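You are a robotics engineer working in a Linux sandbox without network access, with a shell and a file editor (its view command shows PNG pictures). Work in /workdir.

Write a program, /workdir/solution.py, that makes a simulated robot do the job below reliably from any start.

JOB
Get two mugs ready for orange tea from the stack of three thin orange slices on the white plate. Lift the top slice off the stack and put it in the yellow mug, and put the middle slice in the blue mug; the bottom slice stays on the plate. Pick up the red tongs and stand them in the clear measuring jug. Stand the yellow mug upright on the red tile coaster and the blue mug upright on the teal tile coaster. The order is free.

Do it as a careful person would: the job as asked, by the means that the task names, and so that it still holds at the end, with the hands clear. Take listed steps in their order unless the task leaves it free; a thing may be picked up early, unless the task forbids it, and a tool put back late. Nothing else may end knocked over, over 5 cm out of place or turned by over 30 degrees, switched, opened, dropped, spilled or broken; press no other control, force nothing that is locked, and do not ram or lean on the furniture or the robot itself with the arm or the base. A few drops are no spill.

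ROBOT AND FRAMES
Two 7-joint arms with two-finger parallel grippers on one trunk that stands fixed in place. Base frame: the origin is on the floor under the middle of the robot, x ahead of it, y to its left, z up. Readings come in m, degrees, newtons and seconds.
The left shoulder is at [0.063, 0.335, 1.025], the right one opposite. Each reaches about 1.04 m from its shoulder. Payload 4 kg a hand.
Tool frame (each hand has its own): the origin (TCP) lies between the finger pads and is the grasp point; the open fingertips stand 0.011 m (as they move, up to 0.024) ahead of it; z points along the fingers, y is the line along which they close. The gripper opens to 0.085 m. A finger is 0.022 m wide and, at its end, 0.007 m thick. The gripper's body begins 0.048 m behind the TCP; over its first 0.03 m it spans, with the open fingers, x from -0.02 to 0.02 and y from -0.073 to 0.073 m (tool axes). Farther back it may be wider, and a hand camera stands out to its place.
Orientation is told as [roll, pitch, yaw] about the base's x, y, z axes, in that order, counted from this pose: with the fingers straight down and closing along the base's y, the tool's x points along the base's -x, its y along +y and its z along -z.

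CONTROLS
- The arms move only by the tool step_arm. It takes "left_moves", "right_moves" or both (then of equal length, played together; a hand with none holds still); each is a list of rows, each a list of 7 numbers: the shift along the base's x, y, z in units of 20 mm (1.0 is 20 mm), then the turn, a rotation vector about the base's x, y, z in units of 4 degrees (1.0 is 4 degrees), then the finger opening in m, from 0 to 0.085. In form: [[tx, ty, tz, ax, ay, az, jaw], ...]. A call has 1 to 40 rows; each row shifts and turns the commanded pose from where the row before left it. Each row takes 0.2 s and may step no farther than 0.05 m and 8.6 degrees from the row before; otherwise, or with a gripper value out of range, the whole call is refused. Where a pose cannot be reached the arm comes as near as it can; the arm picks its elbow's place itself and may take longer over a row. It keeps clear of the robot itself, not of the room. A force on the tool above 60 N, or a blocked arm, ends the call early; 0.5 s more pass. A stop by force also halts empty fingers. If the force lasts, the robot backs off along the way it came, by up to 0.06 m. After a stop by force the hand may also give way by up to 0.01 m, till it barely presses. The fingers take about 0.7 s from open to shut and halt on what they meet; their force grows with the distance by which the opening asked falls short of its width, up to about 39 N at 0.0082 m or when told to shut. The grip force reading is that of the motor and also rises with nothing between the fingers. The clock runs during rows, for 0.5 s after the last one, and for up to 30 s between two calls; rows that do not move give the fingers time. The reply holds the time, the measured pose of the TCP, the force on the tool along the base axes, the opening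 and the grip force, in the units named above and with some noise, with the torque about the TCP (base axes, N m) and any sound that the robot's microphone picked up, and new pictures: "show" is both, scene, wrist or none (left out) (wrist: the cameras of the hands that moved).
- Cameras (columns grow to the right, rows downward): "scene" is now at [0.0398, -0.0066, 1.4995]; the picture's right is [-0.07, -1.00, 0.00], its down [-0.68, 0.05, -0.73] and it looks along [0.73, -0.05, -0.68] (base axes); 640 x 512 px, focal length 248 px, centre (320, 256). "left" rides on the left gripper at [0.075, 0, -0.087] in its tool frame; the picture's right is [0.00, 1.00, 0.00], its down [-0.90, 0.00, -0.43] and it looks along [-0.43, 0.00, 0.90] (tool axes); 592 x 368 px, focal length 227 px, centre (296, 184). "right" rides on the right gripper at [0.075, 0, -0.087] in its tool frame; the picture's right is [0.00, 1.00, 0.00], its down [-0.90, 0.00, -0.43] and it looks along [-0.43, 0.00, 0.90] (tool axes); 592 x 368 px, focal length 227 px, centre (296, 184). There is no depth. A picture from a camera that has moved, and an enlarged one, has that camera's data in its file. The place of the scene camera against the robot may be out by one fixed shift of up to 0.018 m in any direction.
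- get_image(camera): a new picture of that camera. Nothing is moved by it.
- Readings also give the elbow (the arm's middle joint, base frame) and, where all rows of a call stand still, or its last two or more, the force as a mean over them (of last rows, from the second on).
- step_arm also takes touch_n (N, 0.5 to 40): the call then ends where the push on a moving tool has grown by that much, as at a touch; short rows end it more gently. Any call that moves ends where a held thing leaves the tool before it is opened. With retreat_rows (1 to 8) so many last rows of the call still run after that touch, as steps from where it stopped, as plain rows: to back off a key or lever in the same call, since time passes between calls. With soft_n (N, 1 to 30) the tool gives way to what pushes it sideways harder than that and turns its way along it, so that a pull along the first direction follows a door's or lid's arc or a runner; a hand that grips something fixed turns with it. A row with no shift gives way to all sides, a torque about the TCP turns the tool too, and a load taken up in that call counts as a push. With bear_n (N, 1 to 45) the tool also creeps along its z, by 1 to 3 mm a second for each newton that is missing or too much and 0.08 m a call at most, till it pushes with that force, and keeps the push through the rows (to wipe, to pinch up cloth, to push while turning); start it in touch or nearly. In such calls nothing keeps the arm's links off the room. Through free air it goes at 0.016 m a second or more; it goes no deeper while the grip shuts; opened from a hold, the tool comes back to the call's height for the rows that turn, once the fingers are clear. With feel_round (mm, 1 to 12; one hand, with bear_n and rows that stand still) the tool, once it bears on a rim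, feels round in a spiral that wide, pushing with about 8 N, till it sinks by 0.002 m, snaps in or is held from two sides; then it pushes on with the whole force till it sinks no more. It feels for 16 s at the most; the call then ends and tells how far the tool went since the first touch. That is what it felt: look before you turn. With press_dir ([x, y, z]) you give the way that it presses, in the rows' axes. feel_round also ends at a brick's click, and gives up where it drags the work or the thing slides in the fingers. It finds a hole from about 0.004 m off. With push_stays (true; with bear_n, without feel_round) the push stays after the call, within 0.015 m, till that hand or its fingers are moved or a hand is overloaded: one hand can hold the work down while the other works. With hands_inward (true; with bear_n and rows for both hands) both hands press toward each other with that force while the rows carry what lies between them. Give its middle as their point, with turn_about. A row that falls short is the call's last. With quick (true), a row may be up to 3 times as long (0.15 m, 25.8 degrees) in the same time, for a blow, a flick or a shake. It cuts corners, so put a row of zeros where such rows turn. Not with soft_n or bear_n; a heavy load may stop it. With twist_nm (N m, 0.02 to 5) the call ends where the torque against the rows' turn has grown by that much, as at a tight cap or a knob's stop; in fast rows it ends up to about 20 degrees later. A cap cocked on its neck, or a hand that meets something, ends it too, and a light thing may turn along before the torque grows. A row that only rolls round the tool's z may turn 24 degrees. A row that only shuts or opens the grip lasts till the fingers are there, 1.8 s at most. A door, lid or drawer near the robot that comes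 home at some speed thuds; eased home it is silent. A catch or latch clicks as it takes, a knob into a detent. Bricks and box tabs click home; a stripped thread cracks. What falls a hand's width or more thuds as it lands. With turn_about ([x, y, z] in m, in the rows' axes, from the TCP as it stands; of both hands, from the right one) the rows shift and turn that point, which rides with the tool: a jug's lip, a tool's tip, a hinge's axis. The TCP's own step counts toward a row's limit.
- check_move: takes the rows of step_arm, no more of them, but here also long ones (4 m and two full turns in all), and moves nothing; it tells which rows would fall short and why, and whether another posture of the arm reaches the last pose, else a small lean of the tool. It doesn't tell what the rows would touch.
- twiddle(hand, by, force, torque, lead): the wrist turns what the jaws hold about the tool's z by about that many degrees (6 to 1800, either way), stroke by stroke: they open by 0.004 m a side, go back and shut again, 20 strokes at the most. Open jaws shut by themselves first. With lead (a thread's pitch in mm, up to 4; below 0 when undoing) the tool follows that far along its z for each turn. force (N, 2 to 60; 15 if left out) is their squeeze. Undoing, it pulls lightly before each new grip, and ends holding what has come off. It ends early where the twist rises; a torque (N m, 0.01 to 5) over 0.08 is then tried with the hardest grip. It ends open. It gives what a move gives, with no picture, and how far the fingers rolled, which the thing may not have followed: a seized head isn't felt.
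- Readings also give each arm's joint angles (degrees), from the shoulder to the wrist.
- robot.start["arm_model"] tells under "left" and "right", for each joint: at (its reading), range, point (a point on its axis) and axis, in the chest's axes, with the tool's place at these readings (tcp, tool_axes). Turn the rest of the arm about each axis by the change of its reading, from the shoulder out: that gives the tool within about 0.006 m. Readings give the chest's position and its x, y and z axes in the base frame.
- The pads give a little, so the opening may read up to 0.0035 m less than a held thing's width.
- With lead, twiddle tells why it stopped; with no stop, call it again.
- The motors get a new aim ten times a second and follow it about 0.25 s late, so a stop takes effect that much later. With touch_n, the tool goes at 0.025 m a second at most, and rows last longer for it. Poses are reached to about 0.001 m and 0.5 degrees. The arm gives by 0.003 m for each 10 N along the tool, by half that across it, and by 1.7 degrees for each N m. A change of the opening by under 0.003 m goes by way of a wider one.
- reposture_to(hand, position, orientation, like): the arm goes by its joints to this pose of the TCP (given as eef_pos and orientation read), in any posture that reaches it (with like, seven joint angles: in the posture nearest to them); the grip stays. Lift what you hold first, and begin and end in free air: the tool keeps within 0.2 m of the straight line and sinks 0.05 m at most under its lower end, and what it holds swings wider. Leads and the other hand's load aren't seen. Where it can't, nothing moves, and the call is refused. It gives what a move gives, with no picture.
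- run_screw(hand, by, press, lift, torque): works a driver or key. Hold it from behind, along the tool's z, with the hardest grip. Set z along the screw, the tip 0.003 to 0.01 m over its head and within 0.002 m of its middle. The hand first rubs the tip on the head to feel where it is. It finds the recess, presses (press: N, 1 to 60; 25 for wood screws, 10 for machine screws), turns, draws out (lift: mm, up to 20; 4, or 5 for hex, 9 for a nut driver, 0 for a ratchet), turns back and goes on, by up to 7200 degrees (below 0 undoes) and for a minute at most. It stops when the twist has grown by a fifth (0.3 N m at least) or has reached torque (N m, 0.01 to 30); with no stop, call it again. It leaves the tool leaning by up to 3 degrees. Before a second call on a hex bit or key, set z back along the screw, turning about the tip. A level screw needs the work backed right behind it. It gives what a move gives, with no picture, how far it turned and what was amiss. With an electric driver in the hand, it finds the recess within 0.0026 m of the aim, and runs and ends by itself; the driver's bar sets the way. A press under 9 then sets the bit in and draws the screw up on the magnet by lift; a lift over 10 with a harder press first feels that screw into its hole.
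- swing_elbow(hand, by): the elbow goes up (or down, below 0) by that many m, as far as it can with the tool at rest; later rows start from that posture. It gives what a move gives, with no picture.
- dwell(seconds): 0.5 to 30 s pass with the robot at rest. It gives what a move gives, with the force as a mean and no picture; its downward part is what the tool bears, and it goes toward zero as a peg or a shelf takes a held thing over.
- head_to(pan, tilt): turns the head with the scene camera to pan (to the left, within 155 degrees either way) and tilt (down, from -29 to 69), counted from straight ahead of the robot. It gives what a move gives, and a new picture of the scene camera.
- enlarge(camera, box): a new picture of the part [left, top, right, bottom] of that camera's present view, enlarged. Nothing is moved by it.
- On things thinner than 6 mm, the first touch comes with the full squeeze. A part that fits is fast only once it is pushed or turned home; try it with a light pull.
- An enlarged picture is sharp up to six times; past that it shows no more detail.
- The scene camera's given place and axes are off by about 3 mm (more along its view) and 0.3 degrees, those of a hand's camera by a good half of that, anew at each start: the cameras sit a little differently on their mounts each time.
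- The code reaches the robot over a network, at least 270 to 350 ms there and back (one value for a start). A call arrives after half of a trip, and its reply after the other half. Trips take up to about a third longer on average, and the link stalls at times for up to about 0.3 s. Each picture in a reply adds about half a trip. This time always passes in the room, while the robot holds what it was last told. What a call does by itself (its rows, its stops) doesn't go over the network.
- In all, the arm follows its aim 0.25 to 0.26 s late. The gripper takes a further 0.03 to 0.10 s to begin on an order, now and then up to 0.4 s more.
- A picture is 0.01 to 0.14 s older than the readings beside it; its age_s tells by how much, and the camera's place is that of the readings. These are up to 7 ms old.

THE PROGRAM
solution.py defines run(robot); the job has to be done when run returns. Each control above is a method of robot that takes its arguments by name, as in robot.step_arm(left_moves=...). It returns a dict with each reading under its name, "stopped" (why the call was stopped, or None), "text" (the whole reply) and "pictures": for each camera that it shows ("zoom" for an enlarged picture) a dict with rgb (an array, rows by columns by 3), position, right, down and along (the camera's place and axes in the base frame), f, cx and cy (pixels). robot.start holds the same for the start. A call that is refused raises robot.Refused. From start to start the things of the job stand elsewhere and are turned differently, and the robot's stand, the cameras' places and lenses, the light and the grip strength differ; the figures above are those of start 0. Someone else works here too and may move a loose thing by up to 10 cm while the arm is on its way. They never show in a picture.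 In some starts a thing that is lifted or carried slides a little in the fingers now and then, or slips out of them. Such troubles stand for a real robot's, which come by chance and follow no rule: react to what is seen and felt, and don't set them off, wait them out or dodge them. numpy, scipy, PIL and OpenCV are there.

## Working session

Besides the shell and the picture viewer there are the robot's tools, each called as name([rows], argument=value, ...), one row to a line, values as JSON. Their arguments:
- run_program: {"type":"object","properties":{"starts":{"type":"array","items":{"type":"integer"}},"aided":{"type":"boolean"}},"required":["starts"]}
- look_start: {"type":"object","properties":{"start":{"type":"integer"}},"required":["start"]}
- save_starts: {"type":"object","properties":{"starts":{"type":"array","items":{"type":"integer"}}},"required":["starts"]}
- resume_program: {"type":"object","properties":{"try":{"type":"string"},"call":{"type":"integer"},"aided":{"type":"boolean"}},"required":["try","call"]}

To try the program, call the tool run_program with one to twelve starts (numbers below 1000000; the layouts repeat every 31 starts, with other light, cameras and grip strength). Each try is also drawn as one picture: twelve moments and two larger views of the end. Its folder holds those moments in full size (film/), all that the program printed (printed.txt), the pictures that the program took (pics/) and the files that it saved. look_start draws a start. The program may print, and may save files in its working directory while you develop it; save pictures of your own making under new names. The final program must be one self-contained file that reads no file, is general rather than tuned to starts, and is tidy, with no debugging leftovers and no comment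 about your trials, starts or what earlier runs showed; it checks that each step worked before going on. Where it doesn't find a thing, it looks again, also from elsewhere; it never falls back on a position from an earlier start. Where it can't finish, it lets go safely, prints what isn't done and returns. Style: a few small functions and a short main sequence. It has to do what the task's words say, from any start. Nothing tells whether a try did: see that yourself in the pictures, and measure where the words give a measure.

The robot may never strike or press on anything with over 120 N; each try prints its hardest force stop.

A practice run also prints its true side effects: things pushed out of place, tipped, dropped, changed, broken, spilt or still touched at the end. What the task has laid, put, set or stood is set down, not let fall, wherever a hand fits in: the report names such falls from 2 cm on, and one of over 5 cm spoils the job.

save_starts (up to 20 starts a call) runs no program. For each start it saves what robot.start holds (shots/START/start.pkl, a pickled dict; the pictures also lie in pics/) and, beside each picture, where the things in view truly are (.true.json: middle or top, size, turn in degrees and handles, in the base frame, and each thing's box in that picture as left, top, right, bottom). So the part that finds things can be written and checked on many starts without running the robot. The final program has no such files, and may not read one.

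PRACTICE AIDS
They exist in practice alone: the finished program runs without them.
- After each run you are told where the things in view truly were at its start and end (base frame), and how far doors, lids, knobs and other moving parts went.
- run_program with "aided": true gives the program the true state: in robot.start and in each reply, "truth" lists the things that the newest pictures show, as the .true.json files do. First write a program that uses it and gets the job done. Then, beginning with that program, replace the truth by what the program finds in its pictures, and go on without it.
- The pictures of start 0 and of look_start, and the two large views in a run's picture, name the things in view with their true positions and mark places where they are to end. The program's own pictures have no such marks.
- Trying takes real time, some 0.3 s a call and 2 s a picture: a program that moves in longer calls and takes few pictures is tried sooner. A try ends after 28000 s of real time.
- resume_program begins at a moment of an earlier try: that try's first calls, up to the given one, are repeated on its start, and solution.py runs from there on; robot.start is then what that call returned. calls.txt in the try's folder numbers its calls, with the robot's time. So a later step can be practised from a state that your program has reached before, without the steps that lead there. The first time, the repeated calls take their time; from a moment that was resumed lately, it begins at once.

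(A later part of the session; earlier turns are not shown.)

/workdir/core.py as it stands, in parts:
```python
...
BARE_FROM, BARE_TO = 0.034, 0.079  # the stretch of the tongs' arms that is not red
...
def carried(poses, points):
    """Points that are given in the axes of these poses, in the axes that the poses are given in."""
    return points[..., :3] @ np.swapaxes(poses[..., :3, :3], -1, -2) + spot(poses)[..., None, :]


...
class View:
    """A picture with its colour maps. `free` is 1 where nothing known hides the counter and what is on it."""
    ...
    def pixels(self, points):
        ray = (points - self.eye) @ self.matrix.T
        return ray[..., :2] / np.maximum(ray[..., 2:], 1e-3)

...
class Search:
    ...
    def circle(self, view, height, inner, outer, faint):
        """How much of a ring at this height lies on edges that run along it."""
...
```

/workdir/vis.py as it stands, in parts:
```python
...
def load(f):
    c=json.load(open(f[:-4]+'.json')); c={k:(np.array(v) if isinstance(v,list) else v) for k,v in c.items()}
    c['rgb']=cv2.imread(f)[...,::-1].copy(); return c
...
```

```bash
cd /workdir && awk '/ERRAND the tongs/{p=1} p' runs/038_start140/log.txt | grep -v "^    F" | sed 's/  */ /g' | cut -c1-260 | sed -n '14,42p'
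```

```text
 V fit_tongs 1 0.002 m0.99 0.06s
178 t648 l 9 touch [0.764 0.33 0.906] err [0.2 -0.5 1.5] jaw 0.064 w 0.0646 g 0.0 F [0 0 0] J [22 58 20 50 19 68 -85] 
179 t652 l 5 [0.764 0.33 0.907] err [0.5 -0.6 3.2] jaw 0.014 w 0.0144 g 6.4 F [1 1 3] J [22 58 20 50 19 67 -85] 
 T tongs [0.785, 0.376, 0.89] yaw 60.0 tilt 0 [0.875, 0.905] tool [31.5 0.8 43.3]
180 t653 l 2 [0.764 0.33 0.907] err [0.3 -0.6 3.2] jaw 0.000 w 0.0132 g 31.7 F [0 -0 3] J [22 58 20 50 19 67 -85] 
181 t655 l 6 [0.764 0.33 0.945] err [0.2 -0.6 1.4] jaw 0.000 w 0.0132 g 31.6 F [-1 -1 -1] J [21 56 20 46 18 72 -82] 
 T tongs [0.786, 0.375, 0.928] yaw 60.0 tilt 0 [0.912, 0.944] tool [31.3 2.3 43.1]
182 t656 l 1 look [0.764 0.33 0.945] err [0.2 -0.7 1.2] jaw 0.000 w 0.0132 g 31.8 F [-1 -0 -2] J [21 56 20 46 18 72 -82] 
 V fit_tongs 0 0.004 m1.00 0.03s
 PLACE [0.479 0.435 1.064] az90 t38 xaz-90 0.0s
183 t661 l 21 [0.652 0.348 1.122] err [59.9 -30.4 -39.7] jaw 0.000 w 0.0002 g 23.5 F [0 1 2] J [16 38 8 46 25 94 -18] stopped in row 17 (left hand): the held thing left the tool; the commanded pose is now the measured one heard: thud
 T tongs [0.657, 0.405, 0.89] yaw 36.0 tilt 0 [0.875, 0.905] dist 0.24
TROUBLE the left arm fell short or was stopped: stopped in row 17 (left hand): the held thing left the tool; the commanded pose is now the measured one
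184 t663 l 2 [0.652 0.347 1.121] err [0.7 -0.8 -1.5] jaw 0.085 w 0.0852 g 0.0 F [-0 0 0] J [16 38 8 46 25 94 -18] 
185 t666 l 14 [0.637 0.293 1.215] err [1.4 8.6 -20.2] jaw 0.085 w 0.0852 g 0.0 F [0 -0 0] J [24 46 40 14 1 117 -5] left hand out of reach, approached as far as the arm can: row 12 (row 12: joint 6 at its end (1 is at the shoulder); short by 0.012 m and 0.0 deg
TROUBLE the left arm fell short or was stopped: None
186 t668 l 1 [0.637 0.293 1.215] err [0.0 0.1 0.1] jaw 0.085 w 0.0852 g 0.1 F [0 -0 -1] J [24 46 40 14 1 117 -5] 
187 t672 l 18 [0.499 0.85 1.22 ] err [-0.9 0.2 0.1] jaw 0.085 w 0.0852 g 0.0 F [-0 -0 -1] J [-23 17 38 81 -26 32 19] 
END False
SURVEY {'thorough': True}
188 t677 reposture_to left J [1 9 4 60 -1 104 3] [0.4598, 0.3398, 1.2502] 
189 t682 reposture_to right J [-3 9 -2 59 0 104 1] [0.4601, -0.3398, 1.25] 
190 t683 both 2 [0.46, 0.34, 1.25] [0.4603, -0.3401, 1.2499] J [1 9 4 60 -1 104 3] [-3 9 -2 59 0 104 1] 
191 t686 both 7 [0.57, 0.19, 1.2599] [0.5693, -0.1904, 1.2607] J [17 21 -4 44 8 98 -18] [15 20 -6 44 9 97 -19] 
192 t689 both 6 [0.7091, 0.2605, 1.2609] [0.7091, -0.2605, 1.2608] J [7 23 -2 50 7 70 -9] [6 23 -5 50 8 70 -10] 
193 t694 both 18 [0.5002, 0.8499, 1.2194] [0.4995, -0.8508, 1.2203] J [-37 16 18 80 -13 30 10] [-39 16 16 80 -11 30 8] 
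194 t698 reposture_to left J [-3 9 -1 60 0 103 2] [0.4597, 0.3402, 1.2498] 
195 t703 reposture_to right J [-4 9 -3 59 0 104 1] [0.46, -0.3395, 1.2504] 
196 t705 both 7 [0.4803, 0.1494, 1.2503] [0.4795, -0.1504, 1.2501] J [21 17 -9 49 8 105 -27] [22 17 -8 49 7 105 -26] 
```

```bash
cd /workdir && cat tongs_h.py | head -50; python3 - <<'E'
import pickle,numpy as np,cv2,glob,json
from core import *
D=pickle.load(open('runs/038_start142/to.pkl','rb'))
ims=[]
for d in D:
    if d['spread']==0 and len(ims)<2 and (d['o'][0]>.05 or d['o'][0]<.02):
        best=min(glob.glob('runs/038_start142/pics/*_left.json'),key=lambda j:np.linalg.norm(json.load(open(j))['position']-d['eye']))
        im=cv2.imread(best[:-4]+'png'); 
        v=View.__new__(View); v.eye,v.matrix=d['eye'],d['matrix']
        for s in np.arange(-0.147,0.133,0.01):
            u=v.pixels(carried(d['frame'],np.array([[s,0,0]])))[0]
            cv2.circle(im,tuple(np.clip(u,-999,999).astype(int)),2,(0,255,0) if (s<BARE_FROM or s>BARE_TO) else (255,255,0),-1)
        ims.append(im); print(best,d['o'])
cv2.imwrite('/tmp/a.png',np.hstack(ims))
E
```

```text
import pickle as _pk
def _run(robot):
    cell = Cell(robot); cell.survey(); data = []
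    rng = np.random.default_rng(int(abs(robot.start["left_eef_pos"][0]) * 1e4))
    base = TongsErrand.grasps
    for k in range(4):
        e = TongsErrand(cell, "tongs", "jug", "tongs")
        noise = rng.uniform(0, 4.0 * (k > 0), 4 * 7 * 5 * 2 * 5)
        if k: noise = noise * .2 + 3.0 * (np.arange(len(noise)) // 350 != rng.integers(4)) + 2.0 * ((np.arange(len(noise)) // 5) % 2 != k % 2)
        e.grasps = lambda e=e, noise=noise: (lambda g: replace(g, costs=g.costs + noise))(base(e))
        try:
            e.approach(); arm = e.arm
            fr = e.grasp @ e.held; t = cell.things["tongs"]
            end = TONGS_TIP if fr[:3, 0] @ heading(t.turn) > 0 else TONGS_HINGE
            off = [0, 0.04, -0.03, 0.025][(k + int(robot.start["left_eef_pos"][1] * 1e4)) % 4]
            e.grasp = shifted(e.grasp, -off * fr[:3, 0])
            e.take()
            def keep(tag):
                arm.send(arm.aim[None], show="wrist"); r = arm.reading
                data.append(dict(tag=tag, off=off, end=end, held=e.held, tool=arm.measured(), pic=r["pictures"][arm.side], cam=arm.camera, cast=arm.cast,
                                 truth=[x for x in r.get("truth", []) if "tongs" in x["name"]], w=arm.read("width")))
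                _pk.dump(data, open("hold.pkl", "wb"))
            keep("down")
            arm.load = np.c_[carried(e.held, e.body), e.body[:, 3]]
            arm.move(raised(arm.aim, e.lift), step=0.008); keep("lift")
            if off <= 0:
                place = e.best_place()
                way = track([arm.aim, *arm.route(raised(place, e.entry), cell.boxes(e.load))], 0.022)
                far = np.flatnonzero(apart(spot(way), spot(place)) > e.sight)
                if len(far): arm.move(*way[:far[-1] + 1], step=0.023)
                keep("way")
        except Trouble: pass
        with suppress(Trouble): e.give_up()
        e.arm.jaw, e.arm.load = OPEN, e.arm.load[:0]
        with suppress(Trouble):
            e.arm.move(aloft(e.arm.aim)); cell.glance(e.arm.look(), "tongs"); e.arm.travel(e.arm.rest, cell.boxes())
runs/038_start142/pics/369_left.json (np.float64(0.05399999999999998), np.float64(0.8999010327860428))
runs/038_start142/pics/401_left.json (np.float64(0.008000000000000076), np.float64(0.9995992196043927))
```

View /tmp/a.png

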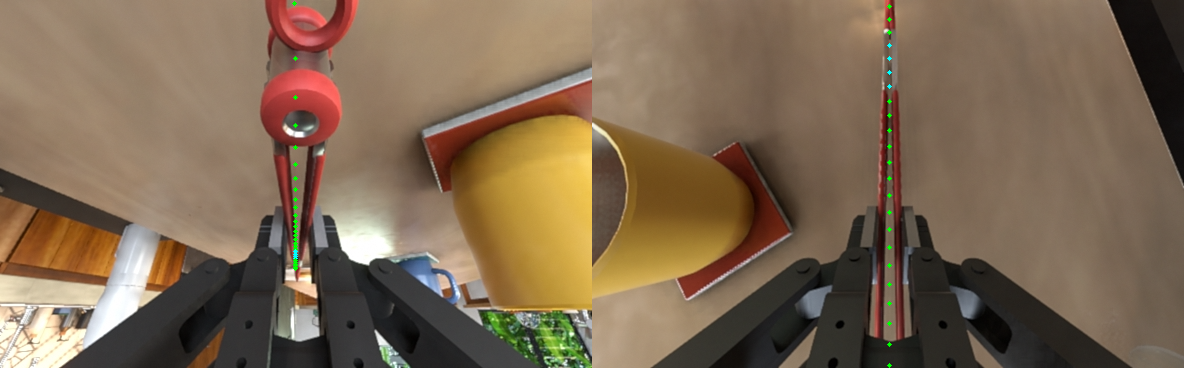

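```bash
cd /workdir && wc -l src/*.py && cat src/p0_head.py src/p2_arm.py
```

```text
   92 src/dev.py
  218 src/p0_head.py
  377 src/p1_vision.py
  176 src/p2_arm.py
  579 src/p3_job.py
 1442 total
"""Orange tea: a slice into each mug, the mugs onto their coasters, the tongs into the jug.

The hand cameras survey the counter. Then one errand at a time is planned and carried out by sight and touch, and a
new survey tells what is left to do. The main sequence is `run`, at the end.
"""
from contextlib import suppress
from copy import copy
from dataclasses import dataclass, replace
from itertools import product

import cv2
import numpy as np
from scipy.ndimage import map_coordinates
from scipy.optimize import minimize
from scipy.spatial.transform import Rotation

# Sizes in m. Heights of things are counted from the counter top.
COUNTER = 0.875
WORK_MIDDLE, WORK_HALF = np.array([0.73, 0.0]), np.array([0.36, 0.72])
MUG_RADIUS, MUG_HEIGHT = 0.039, 0.090
JUG_RADIUS, JUG_HEIGHT, JUG_FLOOR = 0.0585, 0.145, 0.007
SLICE_RADIUS, SLICE_THICK = 0.030, 0.008
PLATE_RADIUS, PLATE_HEIGHT, PLATE_FLOOR = 0.110, 0.017, 0.005
TILE_HALF, TILE_HEIGHT = 0.044, 0.008
TRAY_LENGTH, TRAY_WIDTH = 0.39, 0.21
TONGS_HINGE, TONGS_TIP, TONGS_AXIS = -0.147, 0.132, 0.012  # the ends, counted from the middle; the height when lying
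BARE_FROM, BARE_TO = 0.034, 0.079  # the stretch of the tongs' arms that is not red
UPPER_ARM, FOREARM, HAND, OPEN = 0.4209, 0.3146, 0.3096, 0.085
CAMERA = np.array([0.075, 0.0, -0.087])  # the hand camera's place in the tool's axes
AHEAD, LEFT, UP = np.eye(3)
BARRED = 100.0  # the cost of a pose that touches something or is out of reach


class Trouble(Exception):
    """A step cannot go on as planned."""


@dataclass
class Thing:
    """Something found: its place, its turn in degrees, and how well it matched."""
    at: np.ndarray
    turn: float = 0.0
    match: float = 0.0


# ---------------------------------------------------------------- geometry; all of it takes arrays of cases

def heading(degrees):
    """Level unit vectors that point at these angles."""
    angle = np.radians(degrees)
    return np.stack([np.cos(angle), np.sin(angle), np.zeros_like(angle)], -1)


def bearing(vector):
    return np.degrees(np.arctan2(vector[..., 1], vector[..., 0]))


def apart(a, b):
    """Distance seen from above."""
    return np.hypot(a[..., 0] - b[..., 0], a[..., 1] - b[..., 1])


def ramp(value, low, high):
    return np.clip((value - low) / (high - low), 0, 1)


def unit(vector):
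    return vector / (np.linalg.norm(vector, axis=-1, keepdims=True) + 1e-12)


def cases(*options):
    """Every combination of the options, as one array for each."""
    return np.array(list(product(*options)), float).T


def turned(axis, degrees):
    vector = axis * np.asarray(degrees)[..., None]
    return Rotation.from_rotvec(vector.reshape(-1, 3), degrees=True).as_matrix().reshape(vector.shape + (3,))


def turn_between(start, goal):
    """The rotation vectors, in degrees, that lead from one pose to another."""
    change = goal[..., :3, :3] @ np.swapaxes(start[..., :3, :3], -1, -2)
    return Rotation.from_matrix(change.reshape(-1, 3, 3)).as_rotvec(degrees=True).reshape(change.shape[:-1])


def angle_between(start, goal):
    return np.linalg.norm(turn_between(start, goal), axis=-1)


def aimed(azimuth, tilt):
    """The hand tilted from straight down toward the azimuth, its camera on the upper side."""
    return turned(UP, azimuth) @ turned(-LEFT, tilt) @ np.diag([1.0, -1.0, -1.0])


def pose(position, rotation):
    matrix = np.zeros(np.broadcast_shapes(np.shape(position)[:-1], rotation.shape[:-2]) + (4, 4))
    matrix[..., :3, :3], matrix[..., :3, 3], matrix[..., 3, 3] = rotation, position, 1
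    return matrix


def spot(poses):
    return poses[..., :3, 3]


def shifted(poses, offset):
    return pose(spot(poses) + offset, poses[..., :3, :3])


def raised(poses, height):
    return shifted(poses, np.multiply.outer(height, UP))


def aloft(poses):
    """The poses raised till the hand is above all loose things."""
    return raised(poses, (COUNTER + JUG_HEIGHT + 0.04 - spot(poses)[..., 2]).clip(0))


def backed(poses, distance):
    return shifted(poses, -np.asarray(distance)[..., None] * poses[..., :3, 2])


def blend(start, goal, share):
    position = spot(start) + np.asarray(share)[..., None] * (spot(goal) - spot(start))
    return pose(position, turned(turn_between(start, goal), share) @ start[..., :3, :3])


def track(stops, step):
    """Poses from the first stop through the others, at most this far and 7 degrees apart, with a rest at the end."""
    parts = [stops[0][None]]
    for start, goal in zip(stops, stops[1:]):
        length = max(np.linalg.norm(spot(goal) - spot(start)) / step, angle_between(start, goal) / 7)
        parts.append(blend(start, goal, np.linspace(0, 1, int(np.ceil(length - 0.01)) + 1)[1:]))
    return np.concatenate(parts + [stops[-1][None]])


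def rows_through(poses, jaws):
    """The rows of step_arm that lead from the first pose through the others."""
    turns = turn_between(poses[:-1], poses[1:])
    return np.c_[np.diff(spot(poses), axis=0) / 0.02, turns / 4, np.broadcast_to(jaws, len(turns))]


def carried(poses, points):
    """Points that are given in the axes of these poses, in the axes that the poses are given in."""
    return points[..., :3] @ np.swapaxes(poses[..., :3, :3], -1, -2) + spot(poses)[..., None, :]


# ---------------------------------------------------------------- shapes

def ring(radius, height, ball):
    """A ring of balls (x, y, z, radius) that reaches out to this radius."""
    return np.c_[heading(np.arange(0, 360, 36)) * (radius - ball) + height * UP, np.full(10, ball)]


def tongs_half_gap(along):
    """Half the gap of the open tongs at this distance from their middle toward the tips."""
    return 0.0198 + 0.11 * along


def finger_reach(jaw):
    """How far the fingertips stand ahead of the TCP at this opening."""
    return 0.011 + 0.05715 * (np.sqrt(1 - (jaw / 2 / 0.05715 - 0.0958) ** 2) - 0.7627)


def hand_body(jaw):
    """The hand with its cameras and wrist, as balls in the tool's axes."""
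    tip, half = finger_reach(jaw), jaw / 2
    pairs = [(x, half + 0.0035, tip - 0.0035, 0.0035) for x in (-0.0075, 0.0075)]
    pairs += [(0, half + 0.002, tip - 0.018, 0.009), (0, half + 0.007, tip - 0.036, 0.012),
              (0, half + 0.014, tip - 0.062, 0.017), (0, 0.036 + 0.4 * half, -0.075, 0.02), (0, 0.016, -0.068, 0.02),
              (0.078, 0.012, -0.105, 0.026), (-0.044, 0.012, -0.095, 0.021), (0.055, 0.028, -0.165, 0.028)]
    wrist = [(0, 0, z, radius) for z, radius in ((-0.105, 0.042), (-0.15, 0.044), (-0.2, 0.048), (-0.255, 0.05))]
    return np.vstack([pairs, np.multiply(pairs, (1, -1, 1, 1)), wrist])


# Things as balls: the mug and the stack from the counter, the slice from its face, the tongs from their lower end.
MUG_WALL = np.vstack([ring(0.04, 0.084, 0.006), ring(0.04, 0.055, 0.01), ring(0.04, 0.028, 0.01), ring(0.03, 0.006, 0.006)])
MUG_BODY = np.vstack([MUG_WALL, [(0.066, 0, 0.07, 0.012), (0.066, 0, 0.045, 0.012)]])
SLICE_BODY = ring(SLICE_RADIUS, -SLICE_THICK / 2, SLICE_THICK / 2)
STACK_BODY = np.vstack([ring(SLICE_RADIUS + 0.002, PLATE_FLOOR + count * SLICE_THICK, 0.002) for count in (0, 3)])
TONGS_BODY = np.array([(-x, 0, 0, 0.012) for x in np.linspace(0.012, TONGS_TIP - TONGS_HINGE - 0.012, 14)])

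# Things in the way, as upright boxes with round corners, counted from the thing's place and along its turn:
# middle (x, y), half sides (x, y), rounding, bottom, top.
MUG_HANDLE = (0.058, 0, 0.013, 0, 0.007, 0.02, 0.084)
BOXES = {"mug": [(0, 0, 0, 0, 0.04, 0, MUG_HEIGHT), MUG_HANDLE], "handle": [MUG_HANDLE],
         "jug": [(0, 0, 0, 0, 0.06, 0, JUG_HEIGHT), (0.015, 0, 0.074, 0, 0.014, 0, JUG_HEIGHT)],
         "coaster": [(0, 0, TILE_HALF, TILE_HALF, 0, 0, TILE_HEIGHT)],
         "plate": [(0, 0, 0, 0, PLATE_RADIUS, 0, PLATE_HEIGHT)],
         "stack": [(0, 0, 0, 0, SLICE_RADIUS, -0.03, 0)], "slice": [(0, 0, 0, 0, SLICE_RADIUS, -0.03, 0)],
         "tongs": [(-0.075, 0, 0.06, 0, 0.018, 0, 0.024), (0.06, 0, 0.07, 0.03, 0.006, 0, 0.03)],
         "spine": [(0, 0, 0.135, 0, 0.003, 0, 0.026)],
         "stood": [(0, 0, 0, 0, 0.125, JUG_HEIGHT + 0.02, 0.28)],
         "tray": [(0, TRAY_WIDTH / 2, TRAY_LENGTH / 2, TRAY_WIDTH / 2, 0, 0, 0.07),
                  (-0.08, TRAY_WIDTH / 2, 0.095, 0.08, 0, 0, 0.2), (0.1, TRAY_WIDTH / 2, 0, 0, 0.06, 0, 0.11)],
         "counter": [(0, 0, 0.4, 2, 0, -0.9, 0)]}


def boxes_of(things):
    """The things' boxes, as rows of x, y, cosine, sine, half x, half y, rounding, bottom, top."""
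    rows = []
    for name, thing in things.items():
        ahead, left = heading(thing.turn), heading(thing.turn + 90)
        for x, y, *sides, bottom, top in BOXES[name.split()[-1]]:
            middle = thing.at + x * ahead + y * left
            rows.append((*middle[:2], *ahead[:2], *sides, middle[2] + bottom, middle[2] + top))
    return np.array(rows, np.float32).reshape(-1, 9)


def gaps(points, boxes):
    """The distance of each point from each box."""
    x, y, cosine, sine, half_x, half_y, rounding, bottom, top = boxes.T
    points = points.astype(np.float32)
    dx, dy, z = points[..., :1] - x, points[..., 1:2] - y, points[..., 2:]
    beside = np.hypot((abs(cosine * dx + sine * dy) - half_x).clip(0), (abs(cosine * dy - sine * dx) - half_y).clip(0))
    return np.hypot((beside - rounding).clip(0), np.maximum(z - top, bottom - z).clip(0))


# ---------------------------------------------------------------- the arms

# Two poses of the left hand with their joint angles: out of the way, and ahead of the shoulder.
REST, REST_JOINTS = pose((0.5, 0.85, 1.22), aimed(50, 55)), [-50, 15, 0, 81, 0, 29, 0]
FRONT, FRONT_JOINTS = pose((0.46, 0.34, 1.25), aimed(0, 8)), [0, 10, 0, 59, 0, 103, 0]
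MIRROR = np.diag([1.0, -1.0, 1.0, 1.0])


def margins(centres, radii, boxes):
    """The room between some balls and each box: below 0 they touch, from 1 on there is plenty."""
    return ((gaps(centres, boxes) - radii[..., None]).min(-2) - 0.001) / 0.03


def cost_of(margin):
    """Grows as margins get small, and passes BARRED where one of them is used up."""
    return ((1 - margin.clip(max=1)) ** 2).sum(-1) + BARRED * (margin < 0).any(-1)


def fall_risk(places, boxes):
    """How bad it would be to lose a load at these places: high up, near the counter's edge or over something tall."""
    under = places * (1, 1, 0) + (COUNTER + 0.05) * UP
    edge = (abs(places[..., 0] - WORK_MIDDLE[0]) - 0.23).clip(0)
    return 1.5 * (places[..., 2] - COUNTER) + 30 * edge + 2.5 * ramp(-gaps(under, boxes), -0.04, 0).sum(-1)


def plain_ways(start, goal):
    """Ways with two stops between start and goal: over things, and round them."""
    level, pull = cases(np.arange(0.95, 1.36, 0.05), (0.0, 0.06, 0.14))
    over = [raised(pulled, (level - spot(pulled)[:, 2]).clip(0))
            for pulled in (backed(end, pull * (spot(end)[2] < level)) for end in (start, goal))]
    share, *aside = cases((0.0, 0.3), *[(-0.18, -0.11, -0.05, 0, 0.05, 0.11, 0.18)] * 2)
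    across = heading(bearing(spot(goal) - spot(start)) + 90)
    around = [shifted(blend(start, goal, s), a[:, None] * across) for s, a in zip((share, 1 - share), aside)]
    return np.stack(np.broadcast_arrays(start, *map(np.concatenate, zip(over, around)), goal), 1)


def varied(way, chance, count=120):
    """This way, and others with its inner stops shifted and turned."""
    shift, turn = chance.normal(size=(2, count, 4, 3)) * np.outer(np.linspace(0, 1, count), (0, 1, 1, 0))[..., None]
    return pose(spot(way) + 0.09 * shift, turned(turn, 25) @ way[:, :3, :3])


class Arm:
    """One arm with its hand camera. `aim` is the commanded pose, `load` what the hand holds (balls, tool axes)."""
    DOWN = np.diag([-1.0, 1.0, -1.0])  # the tool's axes at which its orientation reads zero

    def __init__(self, robot, side):
        self.robot, self.side, self.reading = robot, side, robot.start
        self.shoulder = np.array([0.063, 0.335 if side == "left" else -0.335, 1.025])
        self.rest, self.front = (p if side == "left" else MIRROR @ p @ MIRROR for p in (REST, FRONT))
        self.aim, self.jaw, self.load = self.measured(), OPEN, np.zeros((0, 4))
        self.cast = self.camera = None

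    def read(self, name):
        return self.reading[f"{self.side}_{name}"]

    def measured(self):
        turn = Rotation.from_euler("xyz", self.read("orientation"), degrees=True).as_matrix()
        return pose(self.read("eef_pos"), turn @ self.DOWN)

    def limits(self, poses):
        """Margins to the limits of reach and wrist, and points along the arm with its elbow up. A plumb upper arm
        and a straight wrist count as limits, since the arm swings wildly there."""
        fingers = poses[..., :3, 2]
        wrist = spot(poses) - HAND * fingers
        reach = np.linalg.norm(wrist - self.shoulder, axis=-1, keepdims=True)
        outward = unit(wrist - self.shoulder)
        hinge = unit(np.cross(UP, outward))
        along = ((UPPER_ARM ** 2 - FOREARM ** 2 + reach ** 2) / (2 * reach)).clip(max=UPPER_ARM)
        elbow = self.shoulder + along * outward + np.sqrt(UPPER_ARM ** 2 - along ** 2) * np.cross(outward, hinge)
        forearm = unit(wrist - elbow)
        bend_axis = unit(np.cross(forearm, fingers))

        def angle(start, end, axis):
            return np.degrees(np.arctan2((np.cross(start, end) * axis).sum(-1), (start * end).sum(-1)))
        bend, roll = angle(forearm, fingers, bend_axis), angle(bend_axis, -poses[..., :3, 1], fingers)
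        twist = (angle(hinge, bend_axis, forearm) + roll + 180) % 360 - 180
        twist = np.maximum(abs(twist), abs(roll) * (bend > 35))
        lean = ((elbow - self.shoulder) * np.cross(hinge, UP)).sum(-1)
        room = [(0.718 - reach[..., 0]) / 0.04, (apart(wrist, self.shoulder) - 0.1) / 0.08, lean.clip(0) / 0.08,
                (reach[..., 0] - 0.3) / 0.05, (113 - bend) / 15, *[bend / 40] * 4, (150 - twist) / 70]
        links = [wrist, (2 * wrist + elbow) / 3, (wrist + 2 * elbow) / 3, elbow, (2 * elbow + self.shoulder) / 3]
        return np.stack(room, -1), np.stack(links, -2)

    def leeway(self, poses, balls, boxes):
        """Margins to the arm's limits, and from the boxes to the arm and to these balls, which ride with the tool."""
        room, links = self.limits(poses)
        return room, np.minimum(margins(carried(poses, balls), balls[..., 3], boxes), margins(links, np.full(5, 0.06), boxes))

    def cost(self, poses, balls, boxes):
        return cost_of(np.concatenate(self.leeway(poses, balls, boxes), -1))

    def send(self, poses, jaws=None, **options):
        """Steps through the poses, one a row. Tells whether the arm was stopped or fell short."""
        rows = rows_through(np.concatenate([self.aim[None], poses]), self.jaw if jaws is None else jaws)
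        self.aim, self.jaw = poses[-1], rows[-1, -1]
        for first in range(0, len(rows), 40):
            self.reading = self.robot.step_arm(**{f"{self.side}_moves": rows[first:first + 40].tolist()}, **options)
            if self.reading["stopped"] or "out of reach" in self.reading["text"]:
                self.aim = self.measured()
                return True
        return False

    def move(self, *goals, step=0.015):
        if self.send(track([self.aim, *goals], step)[1:]):
            raise Trouble(f"the {self.side} arm fell short or was stopped: {self.reading['stopped']}")

    def feel(self, goal, force, step=0.003):
        """Goes slowly toward the goal, allowing for how far the arm stands off its aim. Tells whether it touched."""
        goal = shifted(goal, spot(self.aim) - spot(self.measured()))
        return self.send(track([self.aim, goal], step)[1:], touch_n=force)

    def grip(self, jaw):
        """Sets the opening and tells the width reached."""
        self.send(np.stack([self.aim] * 2), jaw)
        return self.read("width")

    def holds(self, force=0.45):
        return self.read("width") > 0.004 and self.read("gripper_force") > force

    def way_costs(self, ways, boxes):
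        """The cost of each way, and whether it is free: well clear of all things, or as clear as one of its ends."""
        poses = blend(ways[:, :-1, None], ways[:, 1:, None], np.linspace(0, 1, 18)).reshape(len(ways), -1, 4, 4)
        lengths = np.linalg.norm(np.diff(spot(ways), axis=1), axis=-1)
        room, clear = self.leeway(poses, np.vstack([hand_body(self.jaw), self.load]), boxes)
        spare = np.concatenate([room, clear - 0.9], -1)
        lack = (spare[:, [0, -1]].min(1, keepdims=True).clip(max=0) - 0.1 - spare).clip(0).sum(-1)
        strain = cost_of(np.concatenate([room, clear], -1).clip(0)) + BARRED * (lack + (lack > 0))
        risk = fall_risk(spot(poses), boxes) if len(self.load) else 0
        return ((strain + risk + 0.1) * np.repeat(lengths + 0.1, 18, 1)).sum(1), ~lack.any(1)

    def route(self, goal, boxes):
        """The stops of the cheapest way to the goal. The way to rest is taken even if it is tight."""
        ways, chance = plain_ways(self.aim, goal), np.random.default_rng(0)
        for _ in range(8):
            costs, free = self.way_costs(ways, boxes)
            best = np.argmin(costs)
            if free[best]:
                return ways[best, 1:]
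            ways = varied(ways[best], chance)
        if goal is not self.rest:
            raise Trouble(f"the {self.side} arm finds no free way")
        return ways[0, 1:]

    def travel(self, goal, boxes):
        self.move(*self.route(goal, boxes), step=0.022 if len(self.load) else 0.04)

    def raise_elbow(self):
        with suppress(self.robot.Refused):
            self.reading = self.robot.swing_elbow(hand=self.side, by=0.2)

    def unwind(self, goal, joints):
        """Goes by the joints to this pose and posture, or else straight to the pose."""
        orientation = Rotation.from_matrix(goal[:3, :3] @ self.DOWN).as_euler("xyz", degrees=True)
        try:
            self.reading = self.robot.reposture_to(hand=self.side, position=spot(goal).tolist(),
                                                   orientation=orientation.tolist(), like=joints)
            self.aim = goal
        except self.robot.Refused:
            self.move(goal, step=0.04)

    def view(self, reading):
        """The hand camera's view in this reading. The first one also measures the camera's place and colour cast."""
        self.reading = reading
        picture, tool = reading["pictures"][self.side], self.measured()
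        if self.camera is None:
            first = View(picture)
            self.cast, self.camera = first.cast, camera_shift([first], [tool])
        return View(picture, tool[:3, :3] @ self.camera, self.cast).past_fingers(self.jaw)

    def look(self):
        if self.send(self.aim[None], show="wrist"):
            raise Trouble(f"the {self.side} arm was stopped: {self.reading['stopped']}")
        return self.view(self.reading).without((self.measured(), self.load))
```

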